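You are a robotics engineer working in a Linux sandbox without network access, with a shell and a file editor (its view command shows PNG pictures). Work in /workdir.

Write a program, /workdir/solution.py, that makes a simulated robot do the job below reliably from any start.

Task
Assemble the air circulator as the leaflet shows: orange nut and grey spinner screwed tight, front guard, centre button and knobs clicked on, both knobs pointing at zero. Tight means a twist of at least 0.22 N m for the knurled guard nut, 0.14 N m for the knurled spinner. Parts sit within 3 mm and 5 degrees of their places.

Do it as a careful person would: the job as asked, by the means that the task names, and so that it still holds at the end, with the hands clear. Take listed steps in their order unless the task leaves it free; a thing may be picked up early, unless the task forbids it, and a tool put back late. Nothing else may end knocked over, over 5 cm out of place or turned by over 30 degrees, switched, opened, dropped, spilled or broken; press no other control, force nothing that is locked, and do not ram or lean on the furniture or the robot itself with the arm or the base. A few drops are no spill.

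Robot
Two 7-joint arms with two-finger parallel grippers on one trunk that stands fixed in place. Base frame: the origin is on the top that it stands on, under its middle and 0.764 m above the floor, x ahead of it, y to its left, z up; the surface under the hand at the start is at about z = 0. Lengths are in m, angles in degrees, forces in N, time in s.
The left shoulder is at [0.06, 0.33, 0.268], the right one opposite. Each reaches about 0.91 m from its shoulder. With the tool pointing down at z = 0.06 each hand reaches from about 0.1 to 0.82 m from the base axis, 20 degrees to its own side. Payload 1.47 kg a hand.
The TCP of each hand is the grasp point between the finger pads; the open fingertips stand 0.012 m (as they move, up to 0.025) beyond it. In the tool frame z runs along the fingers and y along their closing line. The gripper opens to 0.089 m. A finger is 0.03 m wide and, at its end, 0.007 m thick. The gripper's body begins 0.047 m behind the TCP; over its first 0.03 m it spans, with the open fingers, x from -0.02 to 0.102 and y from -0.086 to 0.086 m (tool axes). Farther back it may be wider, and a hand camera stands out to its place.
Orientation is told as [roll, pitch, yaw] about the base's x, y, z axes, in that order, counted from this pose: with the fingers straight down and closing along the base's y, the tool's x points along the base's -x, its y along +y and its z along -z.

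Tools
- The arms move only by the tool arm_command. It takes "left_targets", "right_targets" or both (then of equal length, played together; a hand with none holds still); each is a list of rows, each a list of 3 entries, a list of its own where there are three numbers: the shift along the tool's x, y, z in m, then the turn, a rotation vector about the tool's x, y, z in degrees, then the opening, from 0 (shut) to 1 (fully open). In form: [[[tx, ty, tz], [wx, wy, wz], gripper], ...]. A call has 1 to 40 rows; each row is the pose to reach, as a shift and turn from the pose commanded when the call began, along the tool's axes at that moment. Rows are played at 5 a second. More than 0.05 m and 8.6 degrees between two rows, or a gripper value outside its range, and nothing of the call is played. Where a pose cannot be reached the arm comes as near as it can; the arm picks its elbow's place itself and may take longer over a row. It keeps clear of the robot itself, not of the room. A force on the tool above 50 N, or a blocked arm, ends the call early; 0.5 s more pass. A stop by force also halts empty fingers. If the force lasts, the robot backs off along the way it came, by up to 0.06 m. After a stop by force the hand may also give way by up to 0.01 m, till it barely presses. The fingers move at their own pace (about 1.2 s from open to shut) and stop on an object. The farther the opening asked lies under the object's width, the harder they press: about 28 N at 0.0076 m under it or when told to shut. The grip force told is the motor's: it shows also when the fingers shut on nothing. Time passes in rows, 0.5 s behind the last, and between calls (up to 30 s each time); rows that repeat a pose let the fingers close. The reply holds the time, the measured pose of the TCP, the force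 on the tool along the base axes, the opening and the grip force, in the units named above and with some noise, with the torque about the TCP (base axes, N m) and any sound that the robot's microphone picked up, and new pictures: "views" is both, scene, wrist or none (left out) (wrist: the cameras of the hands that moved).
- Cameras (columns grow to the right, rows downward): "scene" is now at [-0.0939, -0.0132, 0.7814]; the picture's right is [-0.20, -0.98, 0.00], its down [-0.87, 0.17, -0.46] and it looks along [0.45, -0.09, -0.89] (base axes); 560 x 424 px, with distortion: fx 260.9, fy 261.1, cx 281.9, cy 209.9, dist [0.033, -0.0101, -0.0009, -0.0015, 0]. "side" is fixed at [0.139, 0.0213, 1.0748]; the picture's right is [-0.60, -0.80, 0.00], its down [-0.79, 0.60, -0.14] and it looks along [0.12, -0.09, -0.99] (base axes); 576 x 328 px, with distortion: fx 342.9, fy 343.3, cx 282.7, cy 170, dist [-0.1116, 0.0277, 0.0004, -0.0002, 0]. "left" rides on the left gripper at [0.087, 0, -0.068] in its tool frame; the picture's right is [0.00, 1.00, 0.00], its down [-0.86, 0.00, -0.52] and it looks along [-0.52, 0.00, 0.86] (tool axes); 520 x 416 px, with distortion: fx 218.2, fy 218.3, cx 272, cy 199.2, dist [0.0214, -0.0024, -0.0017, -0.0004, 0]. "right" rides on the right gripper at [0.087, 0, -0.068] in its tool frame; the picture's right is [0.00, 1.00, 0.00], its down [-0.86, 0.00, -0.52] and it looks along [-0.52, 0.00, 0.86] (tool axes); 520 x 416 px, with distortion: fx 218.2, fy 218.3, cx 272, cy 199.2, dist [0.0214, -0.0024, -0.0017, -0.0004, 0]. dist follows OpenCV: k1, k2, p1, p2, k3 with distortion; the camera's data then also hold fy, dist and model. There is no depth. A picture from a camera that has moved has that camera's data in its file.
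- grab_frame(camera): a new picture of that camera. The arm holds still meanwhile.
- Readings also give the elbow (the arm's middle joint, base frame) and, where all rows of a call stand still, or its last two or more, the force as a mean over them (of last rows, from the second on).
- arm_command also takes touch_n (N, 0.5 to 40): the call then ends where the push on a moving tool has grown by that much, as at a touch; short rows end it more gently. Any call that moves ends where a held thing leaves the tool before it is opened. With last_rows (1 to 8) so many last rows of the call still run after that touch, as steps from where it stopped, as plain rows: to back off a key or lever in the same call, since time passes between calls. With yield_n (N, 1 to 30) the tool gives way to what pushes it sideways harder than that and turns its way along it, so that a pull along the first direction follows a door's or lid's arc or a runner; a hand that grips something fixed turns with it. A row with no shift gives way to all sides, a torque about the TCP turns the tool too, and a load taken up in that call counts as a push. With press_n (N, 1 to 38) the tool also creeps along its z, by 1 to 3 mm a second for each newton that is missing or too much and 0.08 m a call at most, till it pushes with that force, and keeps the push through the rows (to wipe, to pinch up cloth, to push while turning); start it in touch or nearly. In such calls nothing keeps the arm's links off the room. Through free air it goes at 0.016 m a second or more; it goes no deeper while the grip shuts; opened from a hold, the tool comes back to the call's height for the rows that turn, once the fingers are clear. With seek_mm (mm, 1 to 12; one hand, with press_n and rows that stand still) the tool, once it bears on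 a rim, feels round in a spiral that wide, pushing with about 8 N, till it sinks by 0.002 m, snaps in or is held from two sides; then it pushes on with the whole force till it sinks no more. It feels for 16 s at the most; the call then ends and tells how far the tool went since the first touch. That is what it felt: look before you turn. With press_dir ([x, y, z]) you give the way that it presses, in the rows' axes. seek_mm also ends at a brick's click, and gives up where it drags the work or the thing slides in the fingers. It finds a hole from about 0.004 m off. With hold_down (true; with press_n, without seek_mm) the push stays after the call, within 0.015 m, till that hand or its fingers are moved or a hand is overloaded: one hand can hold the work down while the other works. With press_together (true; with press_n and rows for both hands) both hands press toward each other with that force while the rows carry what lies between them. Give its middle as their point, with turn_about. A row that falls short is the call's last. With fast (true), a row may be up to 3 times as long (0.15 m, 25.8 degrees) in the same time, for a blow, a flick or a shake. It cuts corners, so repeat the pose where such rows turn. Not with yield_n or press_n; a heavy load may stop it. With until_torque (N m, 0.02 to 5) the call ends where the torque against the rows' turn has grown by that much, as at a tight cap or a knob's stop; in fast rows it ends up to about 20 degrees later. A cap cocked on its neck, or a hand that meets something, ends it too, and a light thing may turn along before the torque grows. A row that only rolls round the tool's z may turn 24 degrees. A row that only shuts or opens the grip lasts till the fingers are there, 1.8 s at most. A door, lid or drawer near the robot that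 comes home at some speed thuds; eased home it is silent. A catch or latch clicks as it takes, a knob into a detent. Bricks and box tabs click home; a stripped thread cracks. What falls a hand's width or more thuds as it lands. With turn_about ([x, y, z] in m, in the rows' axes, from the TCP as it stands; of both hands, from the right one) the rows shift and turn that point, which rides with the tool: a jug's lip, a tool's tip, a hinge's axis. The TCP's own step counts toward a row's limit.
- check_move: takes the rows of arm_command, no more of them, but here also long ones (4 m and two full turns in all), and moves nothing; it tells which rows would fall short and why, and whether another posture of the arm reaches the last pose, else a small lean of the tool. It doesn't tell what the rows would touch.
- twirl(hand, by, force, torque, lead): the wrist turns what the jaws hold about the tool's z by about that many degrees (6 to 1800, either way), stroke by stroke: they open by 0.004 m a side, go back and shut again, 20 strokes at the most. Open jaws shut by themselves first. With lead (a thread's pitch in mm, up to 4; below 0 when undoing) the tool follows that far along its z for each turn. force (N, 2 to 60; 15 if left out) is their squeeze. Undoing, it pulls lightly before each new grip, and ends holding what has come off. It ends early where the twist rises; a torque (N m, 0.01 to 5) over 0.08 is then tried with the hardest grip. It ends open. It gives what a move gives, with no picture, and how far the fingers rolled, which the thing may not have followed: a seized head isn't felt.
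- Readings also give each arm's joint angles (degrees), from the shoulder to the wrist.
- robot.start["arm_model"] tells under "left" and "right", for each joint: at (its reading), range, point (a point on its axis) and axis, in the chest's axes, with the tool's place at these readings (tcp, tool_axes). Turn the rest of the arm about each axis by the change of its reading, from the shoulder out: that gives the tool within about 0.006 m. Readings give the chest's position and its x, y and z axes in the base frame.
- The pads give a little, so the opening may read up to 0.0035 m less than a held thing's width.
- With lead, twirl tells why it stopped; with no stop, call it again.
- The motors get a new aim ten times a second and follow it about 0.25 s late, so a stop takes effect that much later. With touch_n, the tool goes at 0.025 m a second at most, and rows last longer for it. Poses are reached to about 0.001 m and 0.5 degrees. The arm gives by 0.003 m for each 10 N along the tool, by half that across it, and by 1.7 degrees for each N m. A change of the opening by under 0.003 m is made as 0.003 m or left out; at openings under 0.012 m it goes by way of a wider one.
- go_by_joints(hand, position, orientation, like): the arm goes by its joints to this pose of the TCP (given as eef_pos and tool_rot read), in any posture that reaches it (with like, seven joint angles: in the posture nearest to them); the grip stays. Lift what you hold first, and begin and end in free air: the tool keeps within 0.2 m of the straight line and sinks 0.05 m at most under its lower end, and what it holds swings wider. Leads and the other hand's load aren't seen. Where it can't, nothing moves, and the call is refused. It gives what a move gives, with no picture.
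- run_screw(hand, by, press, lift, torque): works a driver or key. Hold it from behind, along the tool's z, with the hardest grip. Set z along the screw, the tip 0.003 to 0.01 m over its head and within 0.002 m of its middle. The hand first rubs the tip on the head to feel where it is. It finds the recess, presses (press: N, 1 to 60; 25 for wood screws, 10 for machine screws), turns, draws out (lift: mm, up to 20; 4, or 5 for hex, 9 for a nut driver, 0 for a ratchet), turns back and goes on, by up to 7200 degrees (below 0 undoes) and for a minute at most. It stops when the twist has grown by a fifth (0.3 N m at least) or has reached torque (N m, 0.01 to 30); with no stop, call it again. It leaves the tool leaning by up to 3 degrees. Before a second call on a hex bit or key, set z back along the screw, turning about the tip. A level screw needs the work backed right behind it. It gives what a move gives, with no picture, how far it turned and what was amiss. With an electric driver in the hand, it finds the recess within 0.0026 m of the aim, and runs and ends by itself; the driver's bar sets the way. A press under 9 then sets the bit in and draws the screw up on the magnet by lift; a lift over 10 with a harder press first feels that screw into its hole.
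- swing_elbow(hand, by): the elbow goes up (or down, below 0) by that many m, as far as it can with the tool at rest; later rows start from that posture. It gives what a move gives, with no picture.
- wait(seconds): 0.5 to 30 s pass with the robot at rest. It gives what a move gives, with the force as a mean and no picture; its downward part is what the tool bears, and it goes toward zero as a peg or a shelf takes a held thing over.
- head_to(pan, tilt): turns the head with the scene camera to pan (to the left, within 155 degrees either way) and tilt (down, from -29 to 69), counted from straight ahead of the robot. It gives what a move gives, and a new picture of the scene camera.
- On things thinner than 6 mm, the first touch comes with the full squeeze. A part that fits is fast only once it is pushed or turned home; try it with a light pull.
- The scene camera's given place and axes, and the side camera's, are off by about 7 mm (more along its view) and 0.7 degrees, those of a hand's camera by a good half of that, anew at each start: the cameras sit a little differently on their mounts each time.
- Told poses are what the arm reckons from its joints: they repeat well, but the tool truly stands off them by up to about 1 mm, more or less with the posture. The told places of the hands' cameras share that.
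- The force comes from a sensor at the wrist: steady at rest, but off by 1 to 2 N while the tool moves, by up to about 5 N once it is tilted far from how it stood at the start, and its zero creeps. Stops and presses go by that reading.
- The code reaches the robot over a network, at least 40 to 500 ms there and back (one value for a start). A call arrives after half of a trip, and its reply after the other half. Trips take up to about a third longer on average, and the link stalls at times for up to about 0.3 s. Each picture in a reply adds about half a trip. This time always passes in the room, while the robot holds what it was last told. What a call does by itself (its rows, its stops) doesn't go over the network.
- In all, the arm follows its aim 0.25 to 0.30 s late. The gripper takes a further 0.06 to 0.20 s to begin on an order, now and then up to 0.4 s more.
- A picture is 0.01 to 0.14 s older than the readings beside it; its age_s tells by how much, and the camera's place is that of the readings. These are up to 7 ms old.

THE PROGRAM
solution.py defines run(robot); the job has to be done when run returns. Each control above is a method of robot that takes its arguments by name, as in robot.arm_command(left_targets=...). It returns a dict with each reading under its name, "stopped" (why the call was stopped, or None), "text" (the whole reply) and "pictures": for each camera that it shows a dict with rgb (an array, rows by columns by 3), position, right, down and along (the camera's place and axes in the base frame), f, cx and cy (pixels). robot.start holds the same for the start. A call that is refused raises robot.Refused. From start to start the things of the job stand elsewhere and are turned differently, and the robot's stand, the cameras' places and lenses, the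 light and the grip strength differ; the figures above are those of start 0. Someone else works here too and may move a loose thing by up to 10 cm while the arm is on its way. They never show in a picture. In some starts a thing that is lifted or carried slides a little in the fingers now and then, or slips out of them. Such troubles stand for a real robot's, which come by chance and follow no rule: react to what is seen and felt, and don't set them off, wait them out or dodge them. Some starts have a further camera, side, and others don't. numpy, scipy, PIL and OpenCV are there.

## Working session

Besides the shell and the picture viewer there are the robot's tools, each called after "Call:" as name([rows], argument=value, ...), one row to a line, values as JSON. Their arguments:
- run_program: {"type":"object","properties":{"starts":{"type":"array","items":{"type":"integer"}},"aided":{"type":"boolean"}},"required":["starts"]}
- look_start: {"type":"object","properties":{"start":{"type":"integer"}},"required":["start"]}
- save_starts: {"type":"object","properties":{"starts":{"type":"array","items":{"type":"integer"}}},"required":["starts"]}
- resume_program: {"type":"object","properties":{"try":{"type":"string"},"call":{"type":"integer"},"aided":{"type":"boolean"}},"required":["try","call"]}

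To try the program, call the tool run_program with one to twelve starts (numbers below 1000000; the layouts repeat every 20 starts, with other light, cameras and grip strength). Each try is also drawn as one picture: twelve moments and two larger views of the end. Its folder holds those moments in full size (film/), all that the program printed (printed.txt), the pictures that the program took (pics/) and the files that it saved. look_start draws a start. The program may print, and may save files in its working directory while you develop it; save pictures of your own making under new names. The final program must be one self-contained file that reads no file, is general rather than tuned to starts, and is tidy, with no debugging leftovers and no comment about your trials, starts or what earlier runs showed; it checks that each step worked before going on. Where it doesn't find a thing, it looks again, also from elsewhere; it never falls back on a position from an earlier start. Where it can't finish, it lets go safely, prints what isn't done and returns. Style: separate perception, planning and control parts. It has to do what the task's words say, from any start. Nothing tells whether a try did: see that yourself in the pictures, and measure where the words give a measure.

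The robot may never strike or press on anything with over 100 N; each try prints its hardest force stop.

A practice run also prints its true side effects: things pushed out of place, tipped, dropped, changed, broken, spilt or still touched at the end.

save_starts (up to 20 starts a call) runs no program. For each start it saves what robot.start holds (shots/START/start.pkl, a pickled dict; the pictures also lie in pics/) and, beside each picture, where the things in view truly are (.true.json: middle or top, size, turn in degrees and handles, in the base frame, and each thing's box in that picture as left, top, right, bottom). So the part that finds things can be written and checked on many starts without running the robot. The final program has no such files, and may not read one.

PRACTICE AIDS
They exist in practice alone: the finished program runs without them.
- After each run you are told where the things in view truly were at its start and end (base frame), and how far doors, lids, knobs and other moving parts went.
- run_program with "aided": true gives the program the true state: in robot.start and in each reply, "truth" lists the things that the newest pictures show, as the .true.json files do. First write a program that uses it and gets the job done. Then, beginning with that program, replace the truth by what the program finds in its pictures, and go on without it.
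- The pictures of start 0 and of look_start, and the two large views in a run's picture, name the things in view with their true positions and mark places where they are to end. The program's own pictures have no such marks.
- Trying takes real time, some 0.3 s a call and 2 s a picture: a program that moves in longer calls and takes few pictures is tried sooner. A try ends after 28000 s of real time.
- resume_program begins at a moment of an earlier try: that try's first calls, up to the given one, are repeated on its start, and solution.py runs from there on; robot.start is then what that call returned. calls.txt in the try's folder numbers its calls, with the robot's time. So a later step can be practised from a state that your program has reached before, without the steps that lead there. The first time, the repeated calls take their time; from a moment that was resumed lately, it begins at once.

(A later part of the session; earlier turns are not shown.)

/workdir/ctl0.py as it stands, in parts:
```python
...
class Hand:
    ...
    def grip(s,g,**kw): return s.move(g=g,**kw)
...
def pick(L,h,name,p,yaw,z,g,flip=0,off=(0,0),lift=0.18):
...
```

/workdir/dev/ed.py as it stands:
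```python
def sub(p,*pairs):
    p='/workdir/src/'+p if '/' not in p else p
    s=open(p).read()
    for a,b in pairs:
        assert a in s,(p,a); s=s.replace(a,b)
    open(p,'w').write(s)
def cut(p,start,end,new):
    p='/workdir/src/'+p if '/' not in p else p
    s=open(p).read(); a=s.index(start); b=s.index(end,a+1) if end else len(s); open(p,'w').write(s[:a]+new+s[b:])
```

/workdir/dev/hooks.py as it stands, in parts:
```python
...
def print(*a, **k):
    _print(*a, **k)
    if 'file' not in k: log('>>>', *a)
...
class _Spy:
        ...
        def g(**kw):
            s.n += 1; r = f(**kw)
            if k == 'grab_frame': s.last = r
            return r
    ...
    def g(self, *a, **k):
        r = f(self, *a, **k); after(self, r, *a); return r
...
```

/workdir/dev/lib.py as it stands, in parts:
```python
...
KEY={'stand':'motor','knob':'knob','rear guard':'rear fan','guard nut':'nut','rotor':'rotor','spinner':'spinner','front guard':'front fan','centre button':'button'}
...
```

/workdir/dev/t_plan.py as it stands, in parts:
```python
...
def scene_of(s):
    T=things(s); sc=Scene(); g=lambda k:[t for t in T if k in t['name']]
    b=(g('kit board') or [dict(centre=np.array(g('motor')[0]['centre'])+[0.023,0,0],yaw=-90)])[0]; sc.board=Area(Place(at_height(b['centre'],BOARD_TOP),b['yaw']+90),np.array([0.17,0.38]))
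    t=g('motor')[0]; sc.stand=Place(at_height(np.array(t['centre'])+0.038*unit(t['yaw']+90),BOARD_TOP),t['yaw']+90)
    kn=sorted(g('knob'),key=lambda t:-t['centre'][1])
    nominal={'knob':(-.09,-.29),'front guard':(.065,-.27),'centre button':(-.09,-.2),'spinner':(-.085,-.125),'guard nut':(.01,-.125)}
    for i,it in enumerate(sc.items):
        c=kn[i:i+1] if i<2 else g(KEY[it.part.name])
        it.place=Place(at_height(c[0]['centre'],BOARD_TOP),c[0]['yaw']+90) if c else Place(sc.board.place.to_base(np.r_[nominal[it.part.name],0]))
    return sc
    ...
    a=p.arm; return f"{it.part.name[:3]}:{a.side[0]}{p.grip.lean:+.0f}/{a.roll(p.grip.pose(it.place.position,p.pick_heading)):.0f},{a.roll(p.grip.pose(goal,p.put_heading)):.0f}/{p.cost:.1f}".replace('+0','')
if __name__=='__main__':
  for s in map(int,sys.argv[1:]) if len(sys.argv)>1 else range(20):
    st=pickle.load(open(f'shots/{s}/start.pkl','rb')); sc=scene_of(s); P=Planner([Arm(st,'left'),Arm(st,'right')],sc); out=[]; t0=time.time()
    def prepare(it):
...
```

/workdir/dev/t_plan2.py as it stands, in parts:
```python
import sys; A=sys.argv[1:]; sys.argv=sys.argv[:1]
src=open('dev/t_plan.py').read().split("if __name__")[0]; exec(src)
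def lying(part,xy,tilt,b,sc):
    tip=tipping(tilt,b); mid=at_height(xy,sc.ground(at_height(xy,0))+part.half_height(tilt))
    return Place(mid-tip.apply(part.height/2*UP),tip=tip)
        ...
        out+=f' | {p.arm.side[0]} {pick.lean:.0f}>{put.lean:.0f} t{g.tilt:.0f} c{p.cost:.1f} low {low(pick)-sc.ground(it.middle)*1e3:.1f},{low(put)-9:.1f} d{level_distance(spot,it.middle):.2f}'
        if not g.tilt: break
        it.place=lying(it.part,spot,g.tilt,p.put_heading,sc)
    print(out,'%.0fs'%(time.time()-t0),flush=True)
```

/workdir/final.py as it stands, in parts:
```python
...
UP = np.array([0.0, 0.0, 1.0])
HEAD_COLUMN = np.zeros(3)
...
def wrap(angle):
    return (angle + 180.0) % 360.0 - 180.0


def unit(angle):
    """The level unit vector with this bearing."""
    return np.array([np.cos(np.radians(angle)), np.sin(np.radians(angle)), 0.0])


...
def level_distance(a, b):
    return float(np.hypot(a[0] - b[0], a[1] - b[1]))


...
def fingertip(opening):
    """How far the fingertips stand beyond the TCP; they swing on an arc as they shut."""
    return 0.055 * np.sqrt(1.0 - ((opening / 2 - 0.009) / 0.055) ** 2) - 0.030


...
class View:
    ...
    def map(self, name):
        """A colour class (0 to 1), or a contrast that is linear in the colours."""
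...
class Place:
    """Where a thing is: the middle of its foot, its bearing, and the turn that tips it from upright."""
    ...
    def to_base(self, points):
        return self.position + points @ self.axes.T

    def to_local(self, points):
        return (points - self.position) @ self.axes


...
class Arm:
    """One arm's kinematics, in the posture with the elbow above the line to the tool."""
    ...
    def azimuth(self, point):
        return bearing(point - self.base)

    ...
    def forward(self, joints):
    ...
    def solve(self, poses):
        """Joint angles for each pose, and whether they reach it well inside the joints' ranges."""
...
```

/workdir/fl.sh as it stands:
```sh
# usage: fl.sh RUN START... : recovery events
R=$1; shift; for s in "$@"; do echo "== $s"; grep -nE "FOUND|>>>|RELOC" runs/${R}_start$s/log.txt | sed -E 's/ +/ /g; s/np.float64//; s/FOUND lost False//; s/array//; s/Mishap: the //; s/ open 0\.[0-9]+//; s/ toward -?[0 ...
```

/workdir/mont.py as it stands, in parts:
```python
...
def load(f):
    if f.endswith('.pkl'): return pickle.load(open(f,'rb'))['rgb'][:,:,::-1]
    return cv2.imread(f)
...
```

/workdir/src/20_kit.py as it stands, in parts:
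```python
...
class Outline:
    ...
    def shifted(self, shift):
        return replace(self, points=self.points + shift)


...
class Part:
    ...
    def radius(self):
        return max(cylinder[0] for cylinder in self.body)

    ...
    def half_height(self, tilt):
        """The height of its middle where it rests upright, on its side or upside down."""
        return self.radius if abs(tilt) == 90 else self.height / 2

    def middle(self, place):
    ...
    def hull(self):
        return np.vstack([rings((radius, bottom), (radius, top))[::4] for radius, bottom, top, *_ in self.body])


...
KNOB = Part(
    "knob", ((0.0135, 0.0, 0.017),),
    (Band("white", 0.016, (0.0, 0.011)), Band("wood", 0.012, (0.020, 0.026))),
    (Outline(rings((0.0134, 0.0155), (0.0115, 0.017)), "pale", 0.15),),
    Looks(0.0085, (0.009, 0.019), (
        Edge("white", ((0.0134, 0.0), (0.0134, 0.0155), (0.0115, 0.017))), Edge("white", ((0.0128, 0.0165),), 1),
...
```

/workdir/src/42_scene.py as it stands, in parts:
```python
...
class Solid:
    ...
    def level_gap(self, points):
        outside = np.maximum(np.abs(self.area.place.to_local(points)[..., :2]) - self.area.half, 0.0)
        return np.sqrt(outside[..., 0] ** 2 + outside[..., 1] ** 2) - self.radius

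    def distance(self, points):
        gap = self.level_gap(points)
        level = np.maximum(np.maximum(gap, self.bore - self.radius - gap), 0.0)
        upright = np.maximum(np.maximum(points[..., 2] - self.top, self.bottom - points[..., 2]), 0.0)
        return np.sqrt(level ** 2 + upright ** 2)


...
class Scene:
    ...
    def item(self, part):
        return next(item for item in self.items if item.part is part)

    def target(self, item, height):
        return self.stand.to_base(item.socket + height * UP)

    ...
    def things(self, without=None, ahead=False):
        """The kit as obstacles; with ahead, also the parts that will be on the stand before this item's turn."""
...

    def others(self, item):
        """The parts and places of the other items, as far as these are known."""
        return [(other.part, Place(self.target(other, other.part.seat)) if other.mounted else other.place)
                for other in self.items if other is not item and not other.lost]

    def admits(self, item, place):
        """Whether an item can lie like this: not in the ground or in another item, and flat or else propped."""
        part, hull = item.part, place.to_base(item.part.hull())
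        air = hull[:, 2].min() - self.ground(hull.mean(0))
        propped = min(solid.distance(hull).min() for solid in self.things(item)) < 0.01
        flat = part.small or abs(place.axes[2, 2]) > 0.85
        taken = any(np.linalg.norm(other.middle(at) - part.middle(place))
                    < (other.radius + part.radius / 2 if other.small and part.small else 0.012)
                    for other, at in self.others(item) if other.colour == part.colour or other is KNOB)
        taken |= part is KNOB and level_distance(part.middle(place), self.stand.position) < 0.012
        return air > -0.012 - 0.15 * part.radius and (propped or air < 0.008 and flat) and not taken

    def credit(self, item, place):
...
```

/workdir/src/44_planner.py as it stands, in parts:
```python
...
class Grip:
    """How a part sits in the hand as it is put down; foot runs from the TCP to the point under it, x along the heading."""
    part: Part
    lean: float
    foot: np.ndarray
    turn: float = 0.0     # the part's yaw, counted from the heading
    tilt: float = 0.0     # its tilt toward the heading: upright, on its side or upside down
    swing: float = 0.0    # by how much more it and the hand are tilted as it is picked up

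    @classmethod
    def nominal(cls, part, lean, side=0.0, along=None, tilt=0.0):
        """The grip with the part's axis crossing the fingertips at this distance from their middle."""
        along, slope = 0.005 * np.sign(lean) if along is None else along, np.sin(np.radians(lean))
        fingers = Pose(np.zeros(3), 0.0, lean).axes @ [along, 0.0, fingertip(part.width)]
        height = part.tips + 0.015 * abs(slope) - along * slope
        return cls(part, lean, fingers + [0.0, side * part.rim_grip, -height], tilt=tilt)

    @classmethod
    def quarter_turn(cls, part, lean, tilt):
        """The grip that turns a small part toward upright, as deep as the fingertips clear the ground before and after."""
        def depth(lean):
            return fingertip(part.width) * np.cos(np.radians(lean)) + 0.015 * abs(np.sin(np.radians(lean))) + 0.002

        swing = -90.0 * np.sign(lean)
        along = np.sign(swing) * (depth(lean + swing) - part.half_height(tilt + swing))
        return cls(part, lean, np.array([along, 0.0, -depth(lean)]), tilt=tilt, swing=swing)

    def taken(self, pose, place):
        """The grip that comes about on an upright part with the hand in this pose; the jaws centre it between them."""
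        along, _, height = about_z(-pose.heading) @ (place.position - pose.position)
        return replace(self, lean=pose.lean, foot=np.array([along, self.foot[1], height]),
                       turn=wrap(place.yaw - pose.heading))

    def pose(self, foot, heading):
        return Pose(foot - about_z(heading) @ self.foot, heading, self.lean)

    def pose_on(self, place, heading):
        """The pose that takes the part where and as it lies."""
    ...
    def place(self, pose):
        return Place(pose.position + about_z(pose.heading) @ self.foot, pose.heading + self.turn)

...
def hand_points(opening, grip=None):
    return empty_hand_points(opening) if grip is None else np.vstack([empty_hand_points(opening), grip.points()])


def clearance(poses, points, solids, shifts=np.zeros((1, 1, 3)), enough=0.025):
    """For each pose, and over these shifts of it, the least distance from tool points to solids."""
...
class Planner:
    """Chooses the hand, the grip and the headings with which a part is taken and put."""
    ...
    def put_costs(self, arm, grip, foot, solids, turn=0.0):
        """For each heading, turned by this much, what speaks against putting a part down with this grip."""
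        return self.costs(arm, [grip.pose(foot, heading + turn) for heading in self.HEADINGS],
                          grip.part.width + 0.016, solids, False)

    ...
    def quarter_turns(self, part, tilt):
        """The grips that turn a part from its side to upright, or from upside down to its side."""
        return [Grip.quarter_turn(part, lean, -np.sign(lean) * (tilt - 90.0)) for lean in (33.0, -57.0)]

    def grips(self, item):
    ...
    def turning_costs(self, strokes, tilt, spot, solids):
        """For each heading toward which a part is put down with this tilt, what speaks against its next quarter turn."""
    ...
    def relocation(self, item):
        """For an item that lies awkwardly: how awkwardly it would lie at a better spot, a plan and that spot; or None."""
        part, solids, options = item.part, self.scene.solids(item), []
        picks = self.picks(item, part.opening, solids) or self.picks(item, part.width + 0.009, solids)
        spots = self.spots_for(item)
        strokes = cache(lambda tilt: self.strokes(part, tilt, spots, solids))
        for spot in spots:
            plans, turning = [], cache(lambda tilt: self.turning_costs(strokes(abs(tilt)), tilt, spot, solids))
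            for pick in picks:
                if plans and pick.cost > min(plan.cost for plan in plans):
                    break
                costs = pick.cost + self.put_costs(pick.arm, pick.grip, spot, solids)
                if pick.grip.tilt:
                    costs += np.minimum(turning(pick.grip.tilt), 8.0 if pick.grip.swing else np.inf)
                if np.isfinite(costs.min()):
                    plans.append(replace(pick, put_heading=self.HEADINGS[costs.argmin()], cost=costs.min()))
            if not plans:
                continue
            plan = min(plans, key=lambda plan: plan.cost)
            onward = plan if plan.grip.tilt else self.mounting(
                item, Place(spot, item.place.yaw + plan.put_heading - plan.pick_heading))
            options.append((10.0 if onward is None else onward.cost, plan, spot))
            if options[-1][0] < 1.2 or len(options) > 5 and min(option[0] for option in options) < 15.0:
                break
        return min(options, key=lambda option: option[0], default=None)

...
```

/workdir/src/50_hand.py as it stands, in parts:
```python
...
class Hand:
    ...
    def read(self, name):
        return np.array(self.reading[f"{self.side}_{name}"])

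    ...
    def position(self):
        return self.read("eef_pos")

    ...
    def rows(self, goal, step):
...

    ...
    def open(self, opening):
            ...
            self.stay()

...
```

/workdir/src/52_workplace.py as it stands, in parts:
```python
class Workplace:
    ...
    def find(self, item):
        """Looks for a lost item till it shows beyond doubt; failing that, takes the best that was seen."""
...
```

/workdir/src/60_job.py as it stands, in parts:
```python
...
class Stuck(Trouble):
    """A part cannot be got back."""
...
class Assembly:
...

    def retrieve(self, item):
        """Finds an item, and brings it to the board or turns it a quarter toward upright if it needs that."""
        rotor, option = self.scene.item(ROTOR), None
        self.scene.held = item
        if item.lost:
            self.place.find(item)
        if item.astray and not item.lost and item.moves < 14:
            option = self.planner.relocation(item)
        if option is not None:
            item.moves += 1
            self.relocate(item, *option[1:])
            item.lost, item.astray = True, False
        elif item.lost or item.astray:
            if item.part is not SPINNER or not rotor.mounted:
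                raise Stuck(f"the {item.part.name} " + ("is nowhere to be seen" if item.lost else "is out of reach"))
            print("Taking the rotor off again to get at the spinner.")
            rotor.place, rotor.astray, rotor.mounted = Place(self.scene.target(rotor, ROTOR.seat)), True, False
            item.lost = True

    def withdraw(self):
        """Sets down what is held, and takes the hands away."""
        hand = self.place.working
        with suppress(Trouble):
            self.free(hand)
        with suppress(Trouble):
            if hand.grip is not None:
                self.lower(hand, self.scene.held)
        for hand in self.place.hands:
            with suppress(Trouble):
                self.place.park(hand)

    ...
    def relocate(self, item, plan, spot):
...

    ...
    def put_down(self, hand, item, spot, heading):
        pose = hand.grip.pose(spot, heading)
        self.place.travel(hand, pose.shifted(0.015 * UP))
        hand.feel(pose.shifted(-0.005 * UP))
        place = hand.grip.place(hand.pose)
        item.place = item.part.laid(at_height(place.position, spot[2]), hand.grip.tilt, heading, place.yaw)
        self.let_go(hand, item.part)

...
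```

```bash
cd /workdir && cat > /tmp/e8.py <<'EOF'
exec(open('dev/ed.py').read())
sub('20_kit.py',('''        """The height of its middle where it rests upright, on its side or upside down."""
        return self.radius if abs(tilt) == 90 else self.height / 2
''','''        """The height of its middle where it touches the ground with this tilt."""
        return self.radius * abs(unit(tilt)[1]) + self.height / 2 * abs(unit(tilt)[0])
'''))
cut('44_planner.py','''    @classmethod
    def quarter_turn(''','    def taken(','''    @classmethod
    def turning(cls, part, tilt, first, last):
        """The grip that turns a part with this tilt toward upright as the hand goes from one lean to another.

        It is as deep as the fingertips clear the ground before and after.
        """
        def depth(lean):
            return fingertip(part.width) * unit(lean)[0] + 0.015 * abs(unit(lean)[1]) + 0.002

        swing = first - last
        tilt = np.sign(swing) * tilt - swing
        before, after = part.half_height(tilt + swing) - depth(first), part.half_height(tilt) - depth(last)
        along = (after * unit(swing)[0] - before) / unit(swing)[1]
        return cls(part, last, np.array([along, 0.0, -depth(last)]), tilt=tilt, swing=swing)

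    @property
    def settles(self):
        """The tilt with which the part comes to rest once it is let go."""
        return 90.0 * round(self.tilt / 90.0)

''')
sub('44_planner.py',('''    tilt: float = 0.0     # its tilt toward the heading: upright, on its side or upside down
''','''    tilt: float = 0.0     # its tilt toward the heading
'''),
('''        """The grips that turn a part from its side to upright, or from upside down to its side."""
        return [Grip.quarter_turn(part, lean, -np.sign(lean) * (tilt - 90.0)) for lean in (33.0, -57.0)]
''','''        """The grips that bring a part from its side to upright, or from upside down to its side.

        It tips the last bit by itself, except that a dome has to be turned all the way or it rolls back.
        """
        leans = (33.0, -57.0 if tilt == 180 and part is not KNOB else -35.0)
        return [Grip.turning(part, tilt, *leans), Grip.turning(part, tilt, *leans[::-1])]
'''),
('''                if pick.grip.tilt:
                    costs += np.minimum(turning(pick.grip.tilt)''','''                if pick.grip.settles:
                    costs += np.minimum(turning(pick.grip.settles)'''),
('onward = plan if plan.grip.tilt else','onward = plan if plan.grip.settles else'),
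('''        picks = self.picks(item, part.opening, solids) or self.picks(item, part.width + 0.009, solids)
''','''        bottom = item.place.to_base(part.hull())[:, 2].min()
        higher = [solid for solid in solids if solid.top > bottom + 0.005]
        picks = self.picks(item, part.opening, higher) or self.picks(item, part.width + 0.009, higher)
'''))
sub('42_scene.py',('''    def admits(self''','''    def blocker(self, item):
        """The nearest item that may be in the way of the fingers, or hide a lost one, and can be moved; or None."""
        last = [other for other in self.items if other.mounted][-1:]
        movable = [other for other in self.items if other is not item and not other.lost and not other.astray
                   and (not other.mounted or other in last and other.part.lies_loose)]
        gaps = [level_distance(item.middle, self.where(other).position) - other.part.radius for other in movable]
        return movable[np.argmin(gaps)] if min(gaps, default=np.inf) < item.part.radius + 0.03 else None

    def admits(self'''),
('''    def others(self, item):
        """The parts and places of the other items, as far as these are known."""
        return [(other.part, Place(self.target(other, other.part.seat)) if other.mounted else other.place)
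                for other in self.items if other is not item and not other.lost]
''','''    def where(self, item):
        return Place(self.target(item, item.part.seat)) if item.mounted else item.place
'''),
('''        taken = any(np.linalg.norm(other.middle(at) - part.middle(place))
                    < (other.radius + part.radius / 2 if other.small and part.small else 0.012)
                    for other, at in self.others(item) if other.colour == part.colour or other is KNOB)
        taken |= part is KNOB and level_distance(part.middle(place), self.stand.position) < 0.012
        return air > -0.012 - 0.15 * part.radius and (propped or air < 0.008 and flat) and not taken
''','''        return air > -0.012 - 0.15 * part.radius and (propped or air < 0.008 and flat) and not self.taken(item, place)

    def taken(self, item, place):
        """Whether another item, or the stand's white boss, which might pass for this item, is at this place."""
        part, middle = item.part, item.part.middle(place)
        alike = [(other.part, self.where(other)) for other in self.items
                 if other is not item and not other.lost and (other.part.colour == part.colour or other.part is KNOB)]
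        return part is KNOB and level_distance(middle, self.stand.position) < 0.012 or any(
            np.linalg.norm(other.middle(at) - middle) < (other.radius + part.radius / 2 if other.small and part.small else 0.012)
            for other, at in alike)
'''))
cut('60_job.py','    def retrieve(','    def withdraw(','''    def retrieve(self, item):
        """Finds an item, and brings it to the board or turns it a quarter toward upright if it needs that.

        Where that cannot be done, the item next to it is moved aside.
        """
        self.scene.held = item
        if item.lost:
            self.place.find(item)
        if not item.lost and not item.astray:
            return
        item.moves += 1
        option = None if item.lost or item.moves > 14 else self.planner.relocation(item)
        if option is not None:
            self.relocate(item, *option[1:])
            item.lost, item.astray = True, False
            return
        blocker = self.scene.blocker(item)
        if blocker is None or item.moves > 14:
            raise Stuck(f"the {item.part.name} " + ("is nowhere to be seen" if item.lost else "is out of reach"))
        print(f"Moving the {blocker.part.name} to get at the {item.part.name}.")
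        blocker.place, blocker.mounted, blocker.lost, blocker.astray = self.scene.where(blocker), False, True, True
        self.retrieve(blocker)
        item.lost = True

''')
sub('60_job.py',('hand.grip.tilt, heading, place.yaw)','hand.grip.settles, heading, place.yaw)'))
sub('dev/t_plan2.py',("if not g.tilt: break","if not g.settles: break"),("lying(it.part,spot,g.tilt,","lying(it.part,spot,g.settles,"))
EOF
python /tmp/e8.py; sh mk.sh; head -n -3 /tmp/d.py > /tmp/d2.py; python /tmp/d2.py 146:417 146:483 146:550 148:925 150:499 141:141 144:376| sed 's/np.float64//g'; (OMP_NUM_THREADS=1 python dev/t_plan2.py 1 30 > /tmp/a.txt & OMP_NUM_THREADS=1 python dev/t_plan2.py 2 30 > /tmp/b.txt; wait); cat /tmp/a.txt /tmp/b.txt | grep -c . ; cat /tmp/a.txt /tmp/b.txt | awk -F'|' '/NONE/ || NF>4 || NR%8==0' | cut -c1-230
```

```text
2128 final.py
146:417 guard nut stand True [ 1.15 -0.23  0.  ] 0.76 d 0.046 tilt 2 ((0.7), 'left', 0.0, 0.0, array([ 10.  ,  -0.  , -24.31]), 0.072, (280.0), (2.7), array([0.44, 0.09, 0.01])) 2s 5
146:483 guard nut stand True [ 1.27 -0.93  0.  ] 0.77 d 0.053 tilt 2 None 3s 0
146:550 guard nut stand True [ 6.23 26.23  0.  ] 0.78 d 0.049 tilt 3 ((0.6), 'right', 0.0, 0.0, array([-10.  ,   0.  , -24.31]), 0.072, (100.0), (2.9), array([ 0.31, -0.21,  0.01])) 2s 0
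148:925 spinner stand True [24.48  6.68  0.  ] 0.78 d 0.053 tilt 174 ((17.8), 'right', 0.0, 0.0, array([-10.  ,   0.  , -30.19]), 0.055, (120.0), (17.8), array([0.21, 0.06, 0.01])) 5s 8
150:499 knob stand None [0. 0. 0.] 0.79 d 0.32 tilt 180 ((16.7), 'left', 0.0, 0.0, array([  0.  ,   0.  , -27.34]), 0.05, (350.0), (16.7), array([0.2 , 0.1 , 0.01])) 6s 8
141:141 knob stand None [0. 0. 0.] 0.83 d 0.186 tilt 165 None 4s 0
144:376 knob stand None [0. 0. 0.] 0.62 d 0.182 tilt 86 ((1.2), 'left', 33.0, -68.0, array([-11.52,   0.  , -31.  ]), 0.05, (230.0), (5.0), array([ 0.26, -0.09,  0.01])) 2s 8
60
9 spinner t180 at [148. 189.] NONE 10s
9 spinner t90 at [ 63. 101.] NONE 3s
19 spinner t90 at [141.  58.] NONE 3s
16 centre  t180 at [122. 164.] | r 33>-57 t90 c8.6 low 2.0,2.0 d0.09 | r 0>0 t-90 c15.4 low 2.5,2.5 d0.22 | l 33>-35 t22 c0.5 low 2.0,2.0 d0.01 13s
6 spinner t180 at [119.   5.] NONE 5s
12 spinner t180 at [ 26. 117.] | l 26>26 t180 c18.9 low 5.5,5.5 d0.29 NONE 22s
7 knob t180 at [-83.  60.] | r 33>-35 t112 c2.2 low 2.0,2.0 d0.23 | r 33>-35 t22 c1.0 low 2.0,2.0 d0.00 7s
3 centre  t90 at [48. 79.] NONE 3s
2 spinner t90 at [-49. 116.] | l 33>33 t-90 c21.9 low 5.5,5.5 d0.14 | l -35>33 t-22 c0.2 low 2.0,2.0 d0.01 11s
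1 spinner t180 at [72. 80.] | l 26>26 t180 c19.1 low 5.5,5.5 d0.29 | r 33>-57 t90 c9.7 low 2.0,2.0 d0.36 | r 0>0 t-90 c17.2 low 5.5,5.5 d0.36 | r -35>33 t-22 c0.8 low 2.0,2.0 d0.01 28s
10 centre  t90 at [ 94. -23.] NONE 3s
1 centre  t180 at [97. 35.] NONE 5s
10 centre  t180 at [112. -61.] NONE 5s
11 centre  t180 at [70. 54.] NONE 5s
4 spinner t180 at [-138. -176.] NONE 10s
8 spinner t180 at [-86. 174.] | r 33>-57 t90 c8.3 low 2.0,2.0 d0.04 | l 0>0 t-90 c15.1 low 5.5,5.5 d0.08 | l -35>33 t-22 c0.6 low 2.0,2.0 d0.01 11s
1 spinner t180 at [85. 21.] NONE 5s
15 centre  t180 at [-152.   -3.] | l -0>0 t180 c16.4 low 2.5,2.5 d0.13 | r 33>-57 t90 c8.1 low 2.0,2.0 d0.24 | r 0>0 t-90 c15.4 low 2.5,2.5 d0.20 | l 33>-35 t22 c0.0 low 2.0,2.0 d0.01 22s
12 spinner t180 at [ 35. 241.] NONE 11s
19 spinner t180 at [84. 31.] NONE 5s
19 spinner t90 at [-95. -82.] NONE 3s
1 centre  t180 at [-3. 85.] NONE 5s
0 spinner t180 at [  50. -142.] | r 0>0 t180 c16.0 low 5.5,5.5 d0.32 | r 33>-57 t90 c8.1 low 2.0,2.0 d0.17 | l 0>0 t90 c15.0 low 5.5,5.5 d0.09 | l 33>-35 t22 c0.1 low 2.0,2.0 d0.01 20s
16 spinner t180 at [141. -23.] NONE 4s
8 spinner t180 at [  49. -146.] | r 0>0 t180 c15.7 low 5.5,5.5 d0.33 | r 33>-57 t90 c8.3 low 2.0,2.0 d0.04 | l 0>0 t-90 c15.1 low 5.5,5.5 d0.22 | l -35>33 t-22 c0.1 low 2.0,2.0 d0.01 19s
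13 centre  t90 at [  -5. -198.] | r 0>0 t90 c15.0 low 2.5,2.5 d0.08 | r 33>-35 t22 c0.1 low 2.0,2.0 d0.00 5s
4 centre  t180 at [96. 42.] NONE 5s
```

```bash
cd /workdir && python - <<'EOF'
import sys; sys.argv=sys.argv[:1]
exec(open('dev/t_plan.py').read().split("if __name__")[0])
for s in range(20):
    sc=scene_of(s); T=things(s); B=sc.board.place
    o=f"{s} board {B.position[:2]*1e3//1} y{B.yaw:.0f} stand {B.to_local(sc.stand.position)[:2]*1e3//1} "
    for t in T:
        if any(k in t['name'] for k in list(KEY.values())+['kit board']): continue
        o+=f"| {t['name'][:14]} {(B.to_local(np.array(t['centre']))[:2]*1e3).astype(int)} top{t['foot_top_z'][1]*1e3:.0f} "+(f"sz{(np.array(t['size'])*1e3).astype(int)} tilt{t['tilt']} yaw{wrap(t['yaw']+90-B.yaw):.0f}" if 'leaf' in t['name'] else '')
    print(o.replace('  ',' ').replace('[ ','['))
EOF
```

```text
Traceback (most recent call last):
  File "<stdin>", line 8, in <module>
KeyError: 'foot_top_z'
```

View /workdir/start0/pics/000_scene.png

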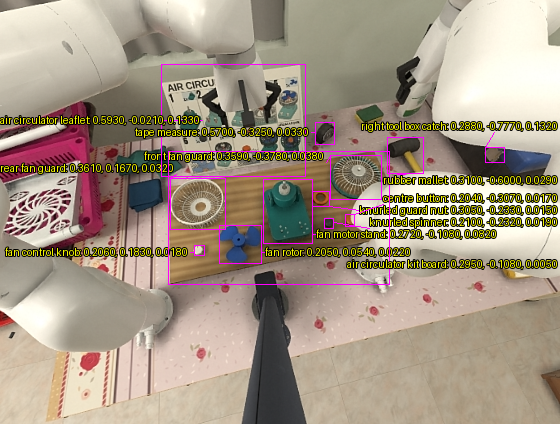

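```bash
cd /workdir && cat > /tmp/d3.py <<'EOF'
import sys; A=sys.argv[1:]; sys.argv=sys.argv[:1]
exec(open('dev/t_plan.py').read().split("if __name__")[0])
import multiprocessing as mp
def one(s):
    st=pickle.load(open(f'shots/{s}/start.pkl','rb')); sc=scene_of(s); P=Planner([Arm(st,'left'),Arm(st,'right')],sc); it=sc.items[5]
    for j in sc.items[:5]: j.mounted=True
    solids=sc.solids(it); rows=[]
    for x in np.arange(0.13,-0.14,-0.052):
        r=['','','','']
        for y in np.arange(0.34,-0.35,-0.04):
            spot=sc.board.place.to_base(np.array([x,y,0])); free=min(so.level_gap(spot) for so in solids)>0.025
            for k,(g) in enumerate(P.quarter_turns(it.part,180.0)):
                pk=[np.isfinite(P.turning_costs([(a,g)],180.0,spot,solids).min()) for a in P.arms] if free else None
                pt=[np.isfinite(P.put_costs(a,g,spot,solids).min()) for a in P.arms] if free else None
                r[2*k]+='#' if not free else '.LRB'[pk[0]+2*pk[1]]; r[2*k+1]+='#' if not free else '.LRB'[pt[0]+2*pt[1]]
        rows.append('   '.join(r))
    return f'{s}: pick33, put-57, pick-57, put33\n'+'\n'.join(rows)
with mp.Pool(2) as pool: print('\n'.join(pool.map(one,map(int,A))))
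EOF
OMP_NUM_THREADS=1 python /tmp/d3.py 4 12 0 3
```

```text
4: pick33, put-57, pick-57, put33
LLBBBRR......#####   .............#####   .............#####   LLLLBBB......#####
LLBBLLL####..#####   .......####..#####   .......####..#####   LLLBBBB####..#####
LBBBLL######.#####   ......######.#####   ......######.#####   LLBBLL######L#####
LLLLLL######..###.   ......######..###.   ......######..###.   LLLLLL######LB###.
LLLLLLL####BL##RRR   .......####..##...   .......####..##...   L....LL####BB##RR.
.......####BB#RRR.   .......####..#....   .......####..#....   .......####BB#RR..
12: pick33, put-57, pick-57, put33
LLBBBRR......#####   ......R......#####   .............#####   LLLBBBB......#####
LBBBLLB####..#####   ..R....####..#####   .......####..#####   LLLBBBB####..#####
LBBBLL######.#####   ...R..######.#####   ......######.#####   LLBBBL######L#####
LLLLLL######..###.   ......######..###.   ......######..###.   LLLLLB######BB###.
LLLLLLL####BL##RRR   .......####..##...   .......####..##...   ....LLL####BB##RR.
.......####BBRRRR.   .......####.......   .......####.......   ......L####BB.RR..
0: pick33, put-57, pick-57, put33
LBBBBRR......#####   RRRRRRR......#####   RRRRRRRR.....#####   BBBBBRR......#####
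BBBBBBB####..#####   RRRRRR.####..#####   R......####..#####   BBBBBBB####..#####
BBBBBB######.#####   RR....######.#####   ......######.#####   BBBBBB######.#####
LBBBBB######..###.   ......######..###.   ......######..###.   LBBBBB######..###.
LLBBBBB####..##...   .......####..##...   .......####..##...   LLBBBBB####..##...
LLLBBBB####..#....   .......####..#....   .......####..#....   .LLBBBB####..#....
3: pick33, put-57, pick-57, put33
L.BB#######BR#####   ....#######L.#####   .R..#######L.#####   LL.L#######BR#####
LBBL######LBR#####   ..R.######LL.#####   RRR.######.L.#####   LLBB######LBB#####
LLLLB#####BBB#####   ..RR.#####LLL#####   .....#####...#####   LLBBB#####BBB#####
BBLLLBBBBBBBBB###.   ...RRRRR......###.   ..............###.   LBLLBBBBBBBBBB###.
LLLLLBBBBBBBB##RRR   .............##...   .............##...   LLLLBBBBBBBBB##RRR
LLLLLLBBBBBBBRRRR.   ............L.....   ..................   ....LLBBBBBBBRRR..
```

```bash
cd /workdir && cat > /tmp/d4.py <<'EOF'
import sys; A=sys.argv[1:]; sys.argv=sys.argv[:1]
exec(open('dev/t_plan.py').read().split("if __name__")[0])
s=4; st=pickle.load(open(f'shots/{s}/start.pkl','rb')); sc=scene_of(s); P=Planner([Arm(st,'left'),Arm(st,'right')],sc); it=sc.items[5]
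for j in sc.items[:5]: j.mounted=True
solids=sc.solids(it); g=P.quarter_turns(it.part,180.0)[0]; print(sc.board.place.position,sc.board.place.yaw, sc.stand.position)
for xy in ((0.08,0.3),(0.08,0.15),(-0.03,0.22),(-0.1,0.2),(0.1,-0.15)):
  spot=sc.board.place.to_base(np.array([*xy,0])); print(xy,spot)
  for a,o in (P.arms,P.arms[::-1]):
    poses=[g.pose(spot,h) for h in P.HEADINGS]; out=''
    J,ok=a.solve(poses); tcp,tool,links,_=a.forward(J)
    oks=[a.solve([replace(p.shifted(0.1*UP),lean=sh*p.lean) for p in poses])[1] for sh in (1,.5,0)]
    room=clearance(poses,hand_points(0.046),solids); back=tcp-0.25*tool[...,2]
    for k,p in enumerate(poses):
        lim=np.flatnonzero((J[k]<=a.limits[:,0]+a.MARGIN)|(J[k]>=a.limits[:,1]-a.MARGIN))
        out+='c' if room[k]<0.0025 else (str(lim[0]+1) if len(lim) else 'x') if not ok[k] else 'o' if o.radius(back[k])<0.2 or o.radius(tcp[k])<0.25 else 'm' if level_distance(back[k],HEAD_COLUMN)<0.15 else 'A' if not oks[0][k] else 'H' if not oks[1][k] else 'Z' if not oks[2][k] else 'f' if min(so.distance(np.linspace(links[k,5],links[k,3],6)).min() for so in solids)<0.055 else '+'
    print('  ',a.side[0],out,'az %.0f r %.2f'%(a.azimuth(spot),a.radius(spot)))
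EOF
python /tmp/d4.py
```

```text
[0.3  0.08 0.01] 0.0 [0.31 0.08 0.01]
(0.08, 0.3) [0.38 0.38 0.01]
   l 66647ccccccccccccccccccccccccccccc74 az 10 r 0.32
   r xoooocccccccccccccccccccccccccccccxx az 66 r 0.78
(0.08, 0.15) [0.38 0.23 0.01]
   l 4ccccccccccccccccccccccccc7777777466 az -17 r 0.33
   r occccccccccccccccccccccccc77xxxxxooo az 61 r 0.65
(-0.03, 0.22) [0.27 0.3  0.01]
   l 4444477cccccccccccccccccccccccc44444 az -7 r 0.21
   r oooooo5ccccccccccccccccccccccccxxxoo az 72 r 0.67
(-0.1, 0.2) [0.2  0.28 0.01]
   l 444447777ccccccccc7cc777777774444444 az -19 r 0.14
   r ooooo7766cccccccccxccxx7777777xxxxoo az 77 r 0.63
(0.1, -0.15) [ 0.4  -0.07  0.01]
   l cccccccccccccccccccccccccccccccccccc az -50 r 0.52
   r cccccccccccccccccccccccccccccccccccc az 38 r 0.43
```

```bash
cd /workdir; ls; wc -l src/*.py dev/hooks.py; cat mk.sh; cat dev/hooks.py
```

```text
__pycache__
ctl0.py
data
data_cal.pkl
dev
e1.py
e2.py
final.py
fl.sh
geo.py
kin.py
lg.sh
lib0.py
mk.sh
mont.py
pics
runs
shots
solution.py
src
src_049
start0
t1.py
tl.sh
truth.py
v
    88 src/10_geometry.py
    44 src/15_gripper.py
   195 src/20_kit.py
    81 src/30_view.py
   126 src/31_search.py
    99 src/32_fit.py
   100 src/34_stray.py
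    82 src/40_kinematics.py
   173 src/42_scene.py
   347 src/44_planner.py
   186 src/50_hand.py
   253 src/52_workplace.py
   354 src/60_job.py
   146 dev/hooks.py
  2274 total
cat src/*.py > final.py; if [ "$1" = final ]; then cp final.py solution.py; else cat final.py dev/hooks.py > solution.py; fi; python -m py_compile solution.py && wc -l final.py


# ---- development hooks ----
import pickle, sys, time, traceback, os
INJECT = {'knob': 0.5, 'rear guard': 0.3, 'guard nut': 0.4, 'rotor': 0.5, 'spinner': 0.7, 'front guard': 0.6, 'centre button': 0.8}; Stuck.patience = 0
np.set_printoptions(precision=4, suppress=True, linewidth=220)
_LOG = open('log.txt', 'w'); _N = [0, 0]; _CUR = {}
def log(*a): print(*a, file=_LOG, flush=True)
_print = print
def print(*a, **k):
    _print(*a, **k)
    if 'file' not in k: log('>>>', *a)
_NAMES = set(dir(Assembly)) | {'find', 'look_round', 'shows_seated', 'calibrate', 'inspect_stand', 'locate', 'board_view', 'park', 'travel', 'feel', 'press', 'ease', 'bear_on'}
_NAMES -= {'run', 'advance'}
def _where():
    f = sys._getframe(2); names = []; it = None
    while f:
        n = f.f_code.co_name
        if n in _NAMES: names.append(n)
        if it is None and hasattr(f.f_locals.get('item'), 'part'): it = f.f_locals['item']
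        f = f.f_back
    return (it.part.name.split()[0] if it else '-'), '.'.join(names[::-1][-3:])
_call = Hand.call
def call(self, tool, may_stop=False, **kw):
    w = _where(); _N[0] += 1
    try: return _call(self, tool, may_stop, **kw)
    except Refusal as e:
        log('   REFUSED', tool, e); raise
    finally:
        r = self.reading; rows = kw.get(self.side + '_targets')
        extra = [l[:110] for l in r['text'].split('\n') if not l.startswith(('clock', 'left_', 'right_', 'chest', 'head pan', 'left joints', 'right joints', 'taken', 'truth', 'stops so far'))]
        p = self.pose
        log(f"{r['clock']:6.1f} {self.side[0]} {w[0]}:{w[1]} {tool[:6]}{len(rows) if rows else ''}", kw.get('press_n', ''), p.position, f"h{p.heading:.1f} l{p.lean:.1f} F{self.read('contact_force').round(1)} Mz{self.read('moment')[2]} g{self.gap} q3 {self.read('joint angles')[2]:.0f}", *extra)
Hand.call = call
class _Spy:
    def __init__(s, robot): s.r = robot; s.last = None; s.n = 0
    def __getattr__(s, k):
        f = getattr(s.r, k)
        if k in ('start', 'Refused'): return f
        def g(**kw):
            s.n += 1; r = f(**kw)
            if k == 'grab_frame': s.last = r
            return r
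        return g
_look = Hand.look
def look(self):
    v = _look(self); w = _where(); _N[1] += 1
    d = dict(v.picture); d.update(hand=self.side, tcp=self.position, axes=self.axes, gap=self.gap, truth=self.robot.last.get('truth'), mount=self.mount.copy(),
                                  grip=None if self.grip is None else (self.grip.part.name, self.grip.lean, self.grip.foot, self.grip.turn), wood=v.wood)
    d['state'] = _state()
    name = f'{_N[1]:03d}_{w[0]}_{w[1].split(".")[-1]}.pkl'; pickle.dump(d, open(name, 'wb')); v.truth = d['truth']; _CUR['view'] = v
    for t in v.truth or []: _CUR.setdefault('truth', {})[t['name']] = t
    t = ''
    if self.grip is not None and d['truth']:
        T = _truth(self.grip.part, self.grip.place(self.pose).position)
        if T: t = f'held est-true {(self.grip.place(self.pose).position - T[0].position) * 1e3} tilt {T[1]} yaw {wrap(self.grip.place(self.pose).yaw - T[0].yaw):.1f}'
    log('       look', name, t); return v
Hand.look = look
def _pl(p): return None if p is None else (p.position, p.yaw, p.tip.as_quat(), p.quality)
def _state():
    job = _JOB[0]; sc = job.scene
    return dict(stand=_pl(sc.stand), board=sc.board and (_pl(sc.board.place), sc.board.half), start={k: v for k, v in _JOB[1].items() if k != 'pictures'},
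                held=None if sc.held is None else sc.items.index(sc.held), working=job.place.hands.index(job.place.working),
                items=[(_pl(i.place), i.lost, i.astray, i.turns, i.mounted) for i in sc.items],
                hands=[(h.mount.copy(), h.wood, h.opening) for h in job.place.hands])
def _unpl(p): return None if p is None else Place(p[0], p[1], Rotation.from_quat(p[2]), p[3])
def _restore(sc, st):
    sc.stand = _unpl(st['stand']); sc.board = Area(_unpl(st['board'][0]), st['board'][1]); sc.held = None if st['held'] is None else sc.items[st['held']]
    for i, s in zip(sc.items, st['items']): i.place = _unpl(s[0]); i.lost, i.astray, i.turns, i.mounted = s[1:]
_KEY = {'stand': 'motor', 'knob': 'knob', 'rear guard': 'rear fan', 'guard nut': 'nut', 'rotor': 'rotor', 'spinner': 'spinner', 'front guard': 'front fan', 'centre button': 'button'}
def _truth(part, near):
    out = []
    for t in _CUR['view'].truth or []:
        if _KEY[part.name] in t['name']:
            y = t['yaw'] + 90; c = np.array(t['centre'])
            if part.name == 'stand': c = c + 0.038 * unit(y)
            if part.name == 'rotor': c = c + about_z(y) @ [0.0031, 0.0037, 0]
            out.append((Place(at_height(c, t['foot_top_z'][0]), y), t['tilt'], np.array(t['centre'])))
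    return min(out, key=lambda p: level_distance(p[0].position, near), default=None)
def _report(tag, part, p):
    if p is None: return log('       ', tag, 'NONE')
    T = _truth(part, p.position)
    log('       ', tag, p.position, f'yaw {p.yaw:.1f} q{p.quality:.2f}', f'err {((p.position - T[0].position) * 1e3).round(1)} {wrap(p.yaw - T[0].yaw):.1f} tilt {T[1]}' if T else '')
def _stray(tag, part, p):
    c = p.to_base(part.height / 2 * UP); T = _truth(part, c)
    log('       ', tag, part.name, c, f'tilt {p.tilt:.0f} toward {bearing(p.axes[:, 2]):.0f} q{p.quality:.2f}', f'err {((c - T[2]) * 1e3).round(1)} true tilt {T[1]}' if T else 'not in view')
def _wrap(cls, name, after):
    f = getattr(cls, name)
    def g(self, *a, **k):
        r = f(self, *a, **k); after(self, r, *a); return r
    g.__name__ = name; setattr(cls, name, g)
_examine = examine
def examine(views, part, *a):
    p = _examine(views, part, *a); _stray('EXAMINE', part, p); return p
_wrap(Workplace, 'locate', lambda s, r, hand, item, *a: _report('locate', item.part, r))
_wrap(Workplace, 'inspect_stand', lambda s, r, *a: _report('stand', STAND, s.scene.stand))
_wrap(Workplace, 'find', lambda s, r, item, *a: _stray(f'FOUND lost {item.lost} astray {item.astray}', item.part, item.place))
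_wrap(Workplace, 'shows_seated', lambda s, r, *a: log('        seated', r))
_wrap(Workplace, 'calibrate', lambda s, r, hand: (_report('calibrated', STAND, s.scene.stand), log('        mount', hand.mount, r)))
_wrap(Workplace, 'identify', lambda s, r, *a: log('        items', [(i.part.name[:5], None if i.place is None else (i.place.position[:2].round(3).tolist(), round(i.place.quality, 2))) for i in s.scene.loose()]))
def _plan(p): return None if p is None else f'{p.arm.side} lean {p.grip.lean} swing {p.grip.swing} tilt {p.grip.tilt} open {p.opening:.3f} pick {p.pick_heading:.0f} put {p.put_heading:.0f} cost {p.cost:.1f}'
_wrap(Assembly, 'make_handy', lambda s, r, item: log('        PLAN', item.part.name, _plan(r)))
_wrap(Planner, 'relocation', lambda s, r, item: log('        RELOC', item.part.name, r and (round(r[0], 1), _plan(r[1]), r[2])))
_put_on = Assembly.put_on
def put_on(self, hand, item, heading):
    if item.part in (KNOB, FRONT_GUARD): hand.look()
    return _put_on(self, hand, item, heading)
Assembly.put_on = put_on
_wrap(Assembly, 'close_on', lambda s, r, hand, *a: hand.look())
_advance = Assembly.advance
def advance(self, loose):
    n = self.place.robot.n; pickle.dump(_state(), open(f'state_{n}.pkl', 'wb')); log('        STATE', n)
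    return _advance(self, loose)
Assembly.advance = advance
_travel = Workplace.travel
def travel(self, hand, goal):
    name = hand.grip and hand.grip.part.name
    if INJECT.get(name, 0) > 0 and sys._getframe(1).f_code.co_name == 'mount':
        rng = _JOB[2]; chance = INJECT[name]; INJECT[name] -= 1
        if rng.uniform() < chance:
            poses = [hand.pose] + hand.arm.path(hand.pose, goal); ends = self.planner.low_way(poses, *self.outfit(hand))
            p = poses[min(int(rng.uniform(0.2, 1.15) * len(poses)), len(poses) - 1)]
            p = p.at(self.planner.transit_height([p], *self.outfit(hand), 0.0) + rng.uniform(0, 0.04))
            p = replace(p, lean=float(np.clip(p.lean + rng.uniform(-15, 15), -26, 26))).shifted(0.015 * UP)
            _travel(self, hand, p); log('        INJECT', name)
            grip = hand.grip; hand.open(grip.part.width + 0.01); hand.shut(); hand.dropped_at = grip.place(hand.pose)
            raise Slip(f'the {name} was dropped on purpose')
    return _travel(self, hand, goal)
Workplace.travel = travel
_JOB = []
_init = Assembly.__init__
def init(self, robot):
    if 'arm_model' in robot.start:
        _JOB.extend([self, robot.start, np.random.default_rng(int(abs(robot.start['left_eef_pos'][0]) * 1e4) + int(robot.start['pictures']['scene']['rgb'].sum()))]); return _init(self, robot)
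    st = pickle.load(open('/workdir/dev/state.pkl', 'rb')); now = robot.start; robot.start = st['start']
    _JOB.extend([self, st['start'], np.random.default_rng(int(time.time()))]); _init(self, robot); _restore(self.scene, st)
    self.place.working = self.place.hands[st['working']]; self.place.prepare = lambda: None
    for h, s in zip(self.place.hands, st['hands']): h.mount, h.wood, h.opening = s; h.reading = now
    robot.n = st['n']
Assembly.__init__ = init
_run = run
def run(robot):
    t0 = time.process_time(); t1 = time.time()
    try: _run(_Spy(robot))
    except Exception: log(traceback.format_exc()); raise
    finally: _print('cpu %.0f real %.0f calls %d looks %d' % (time.process_time() - t0, time.time() - t1, *_N))
```

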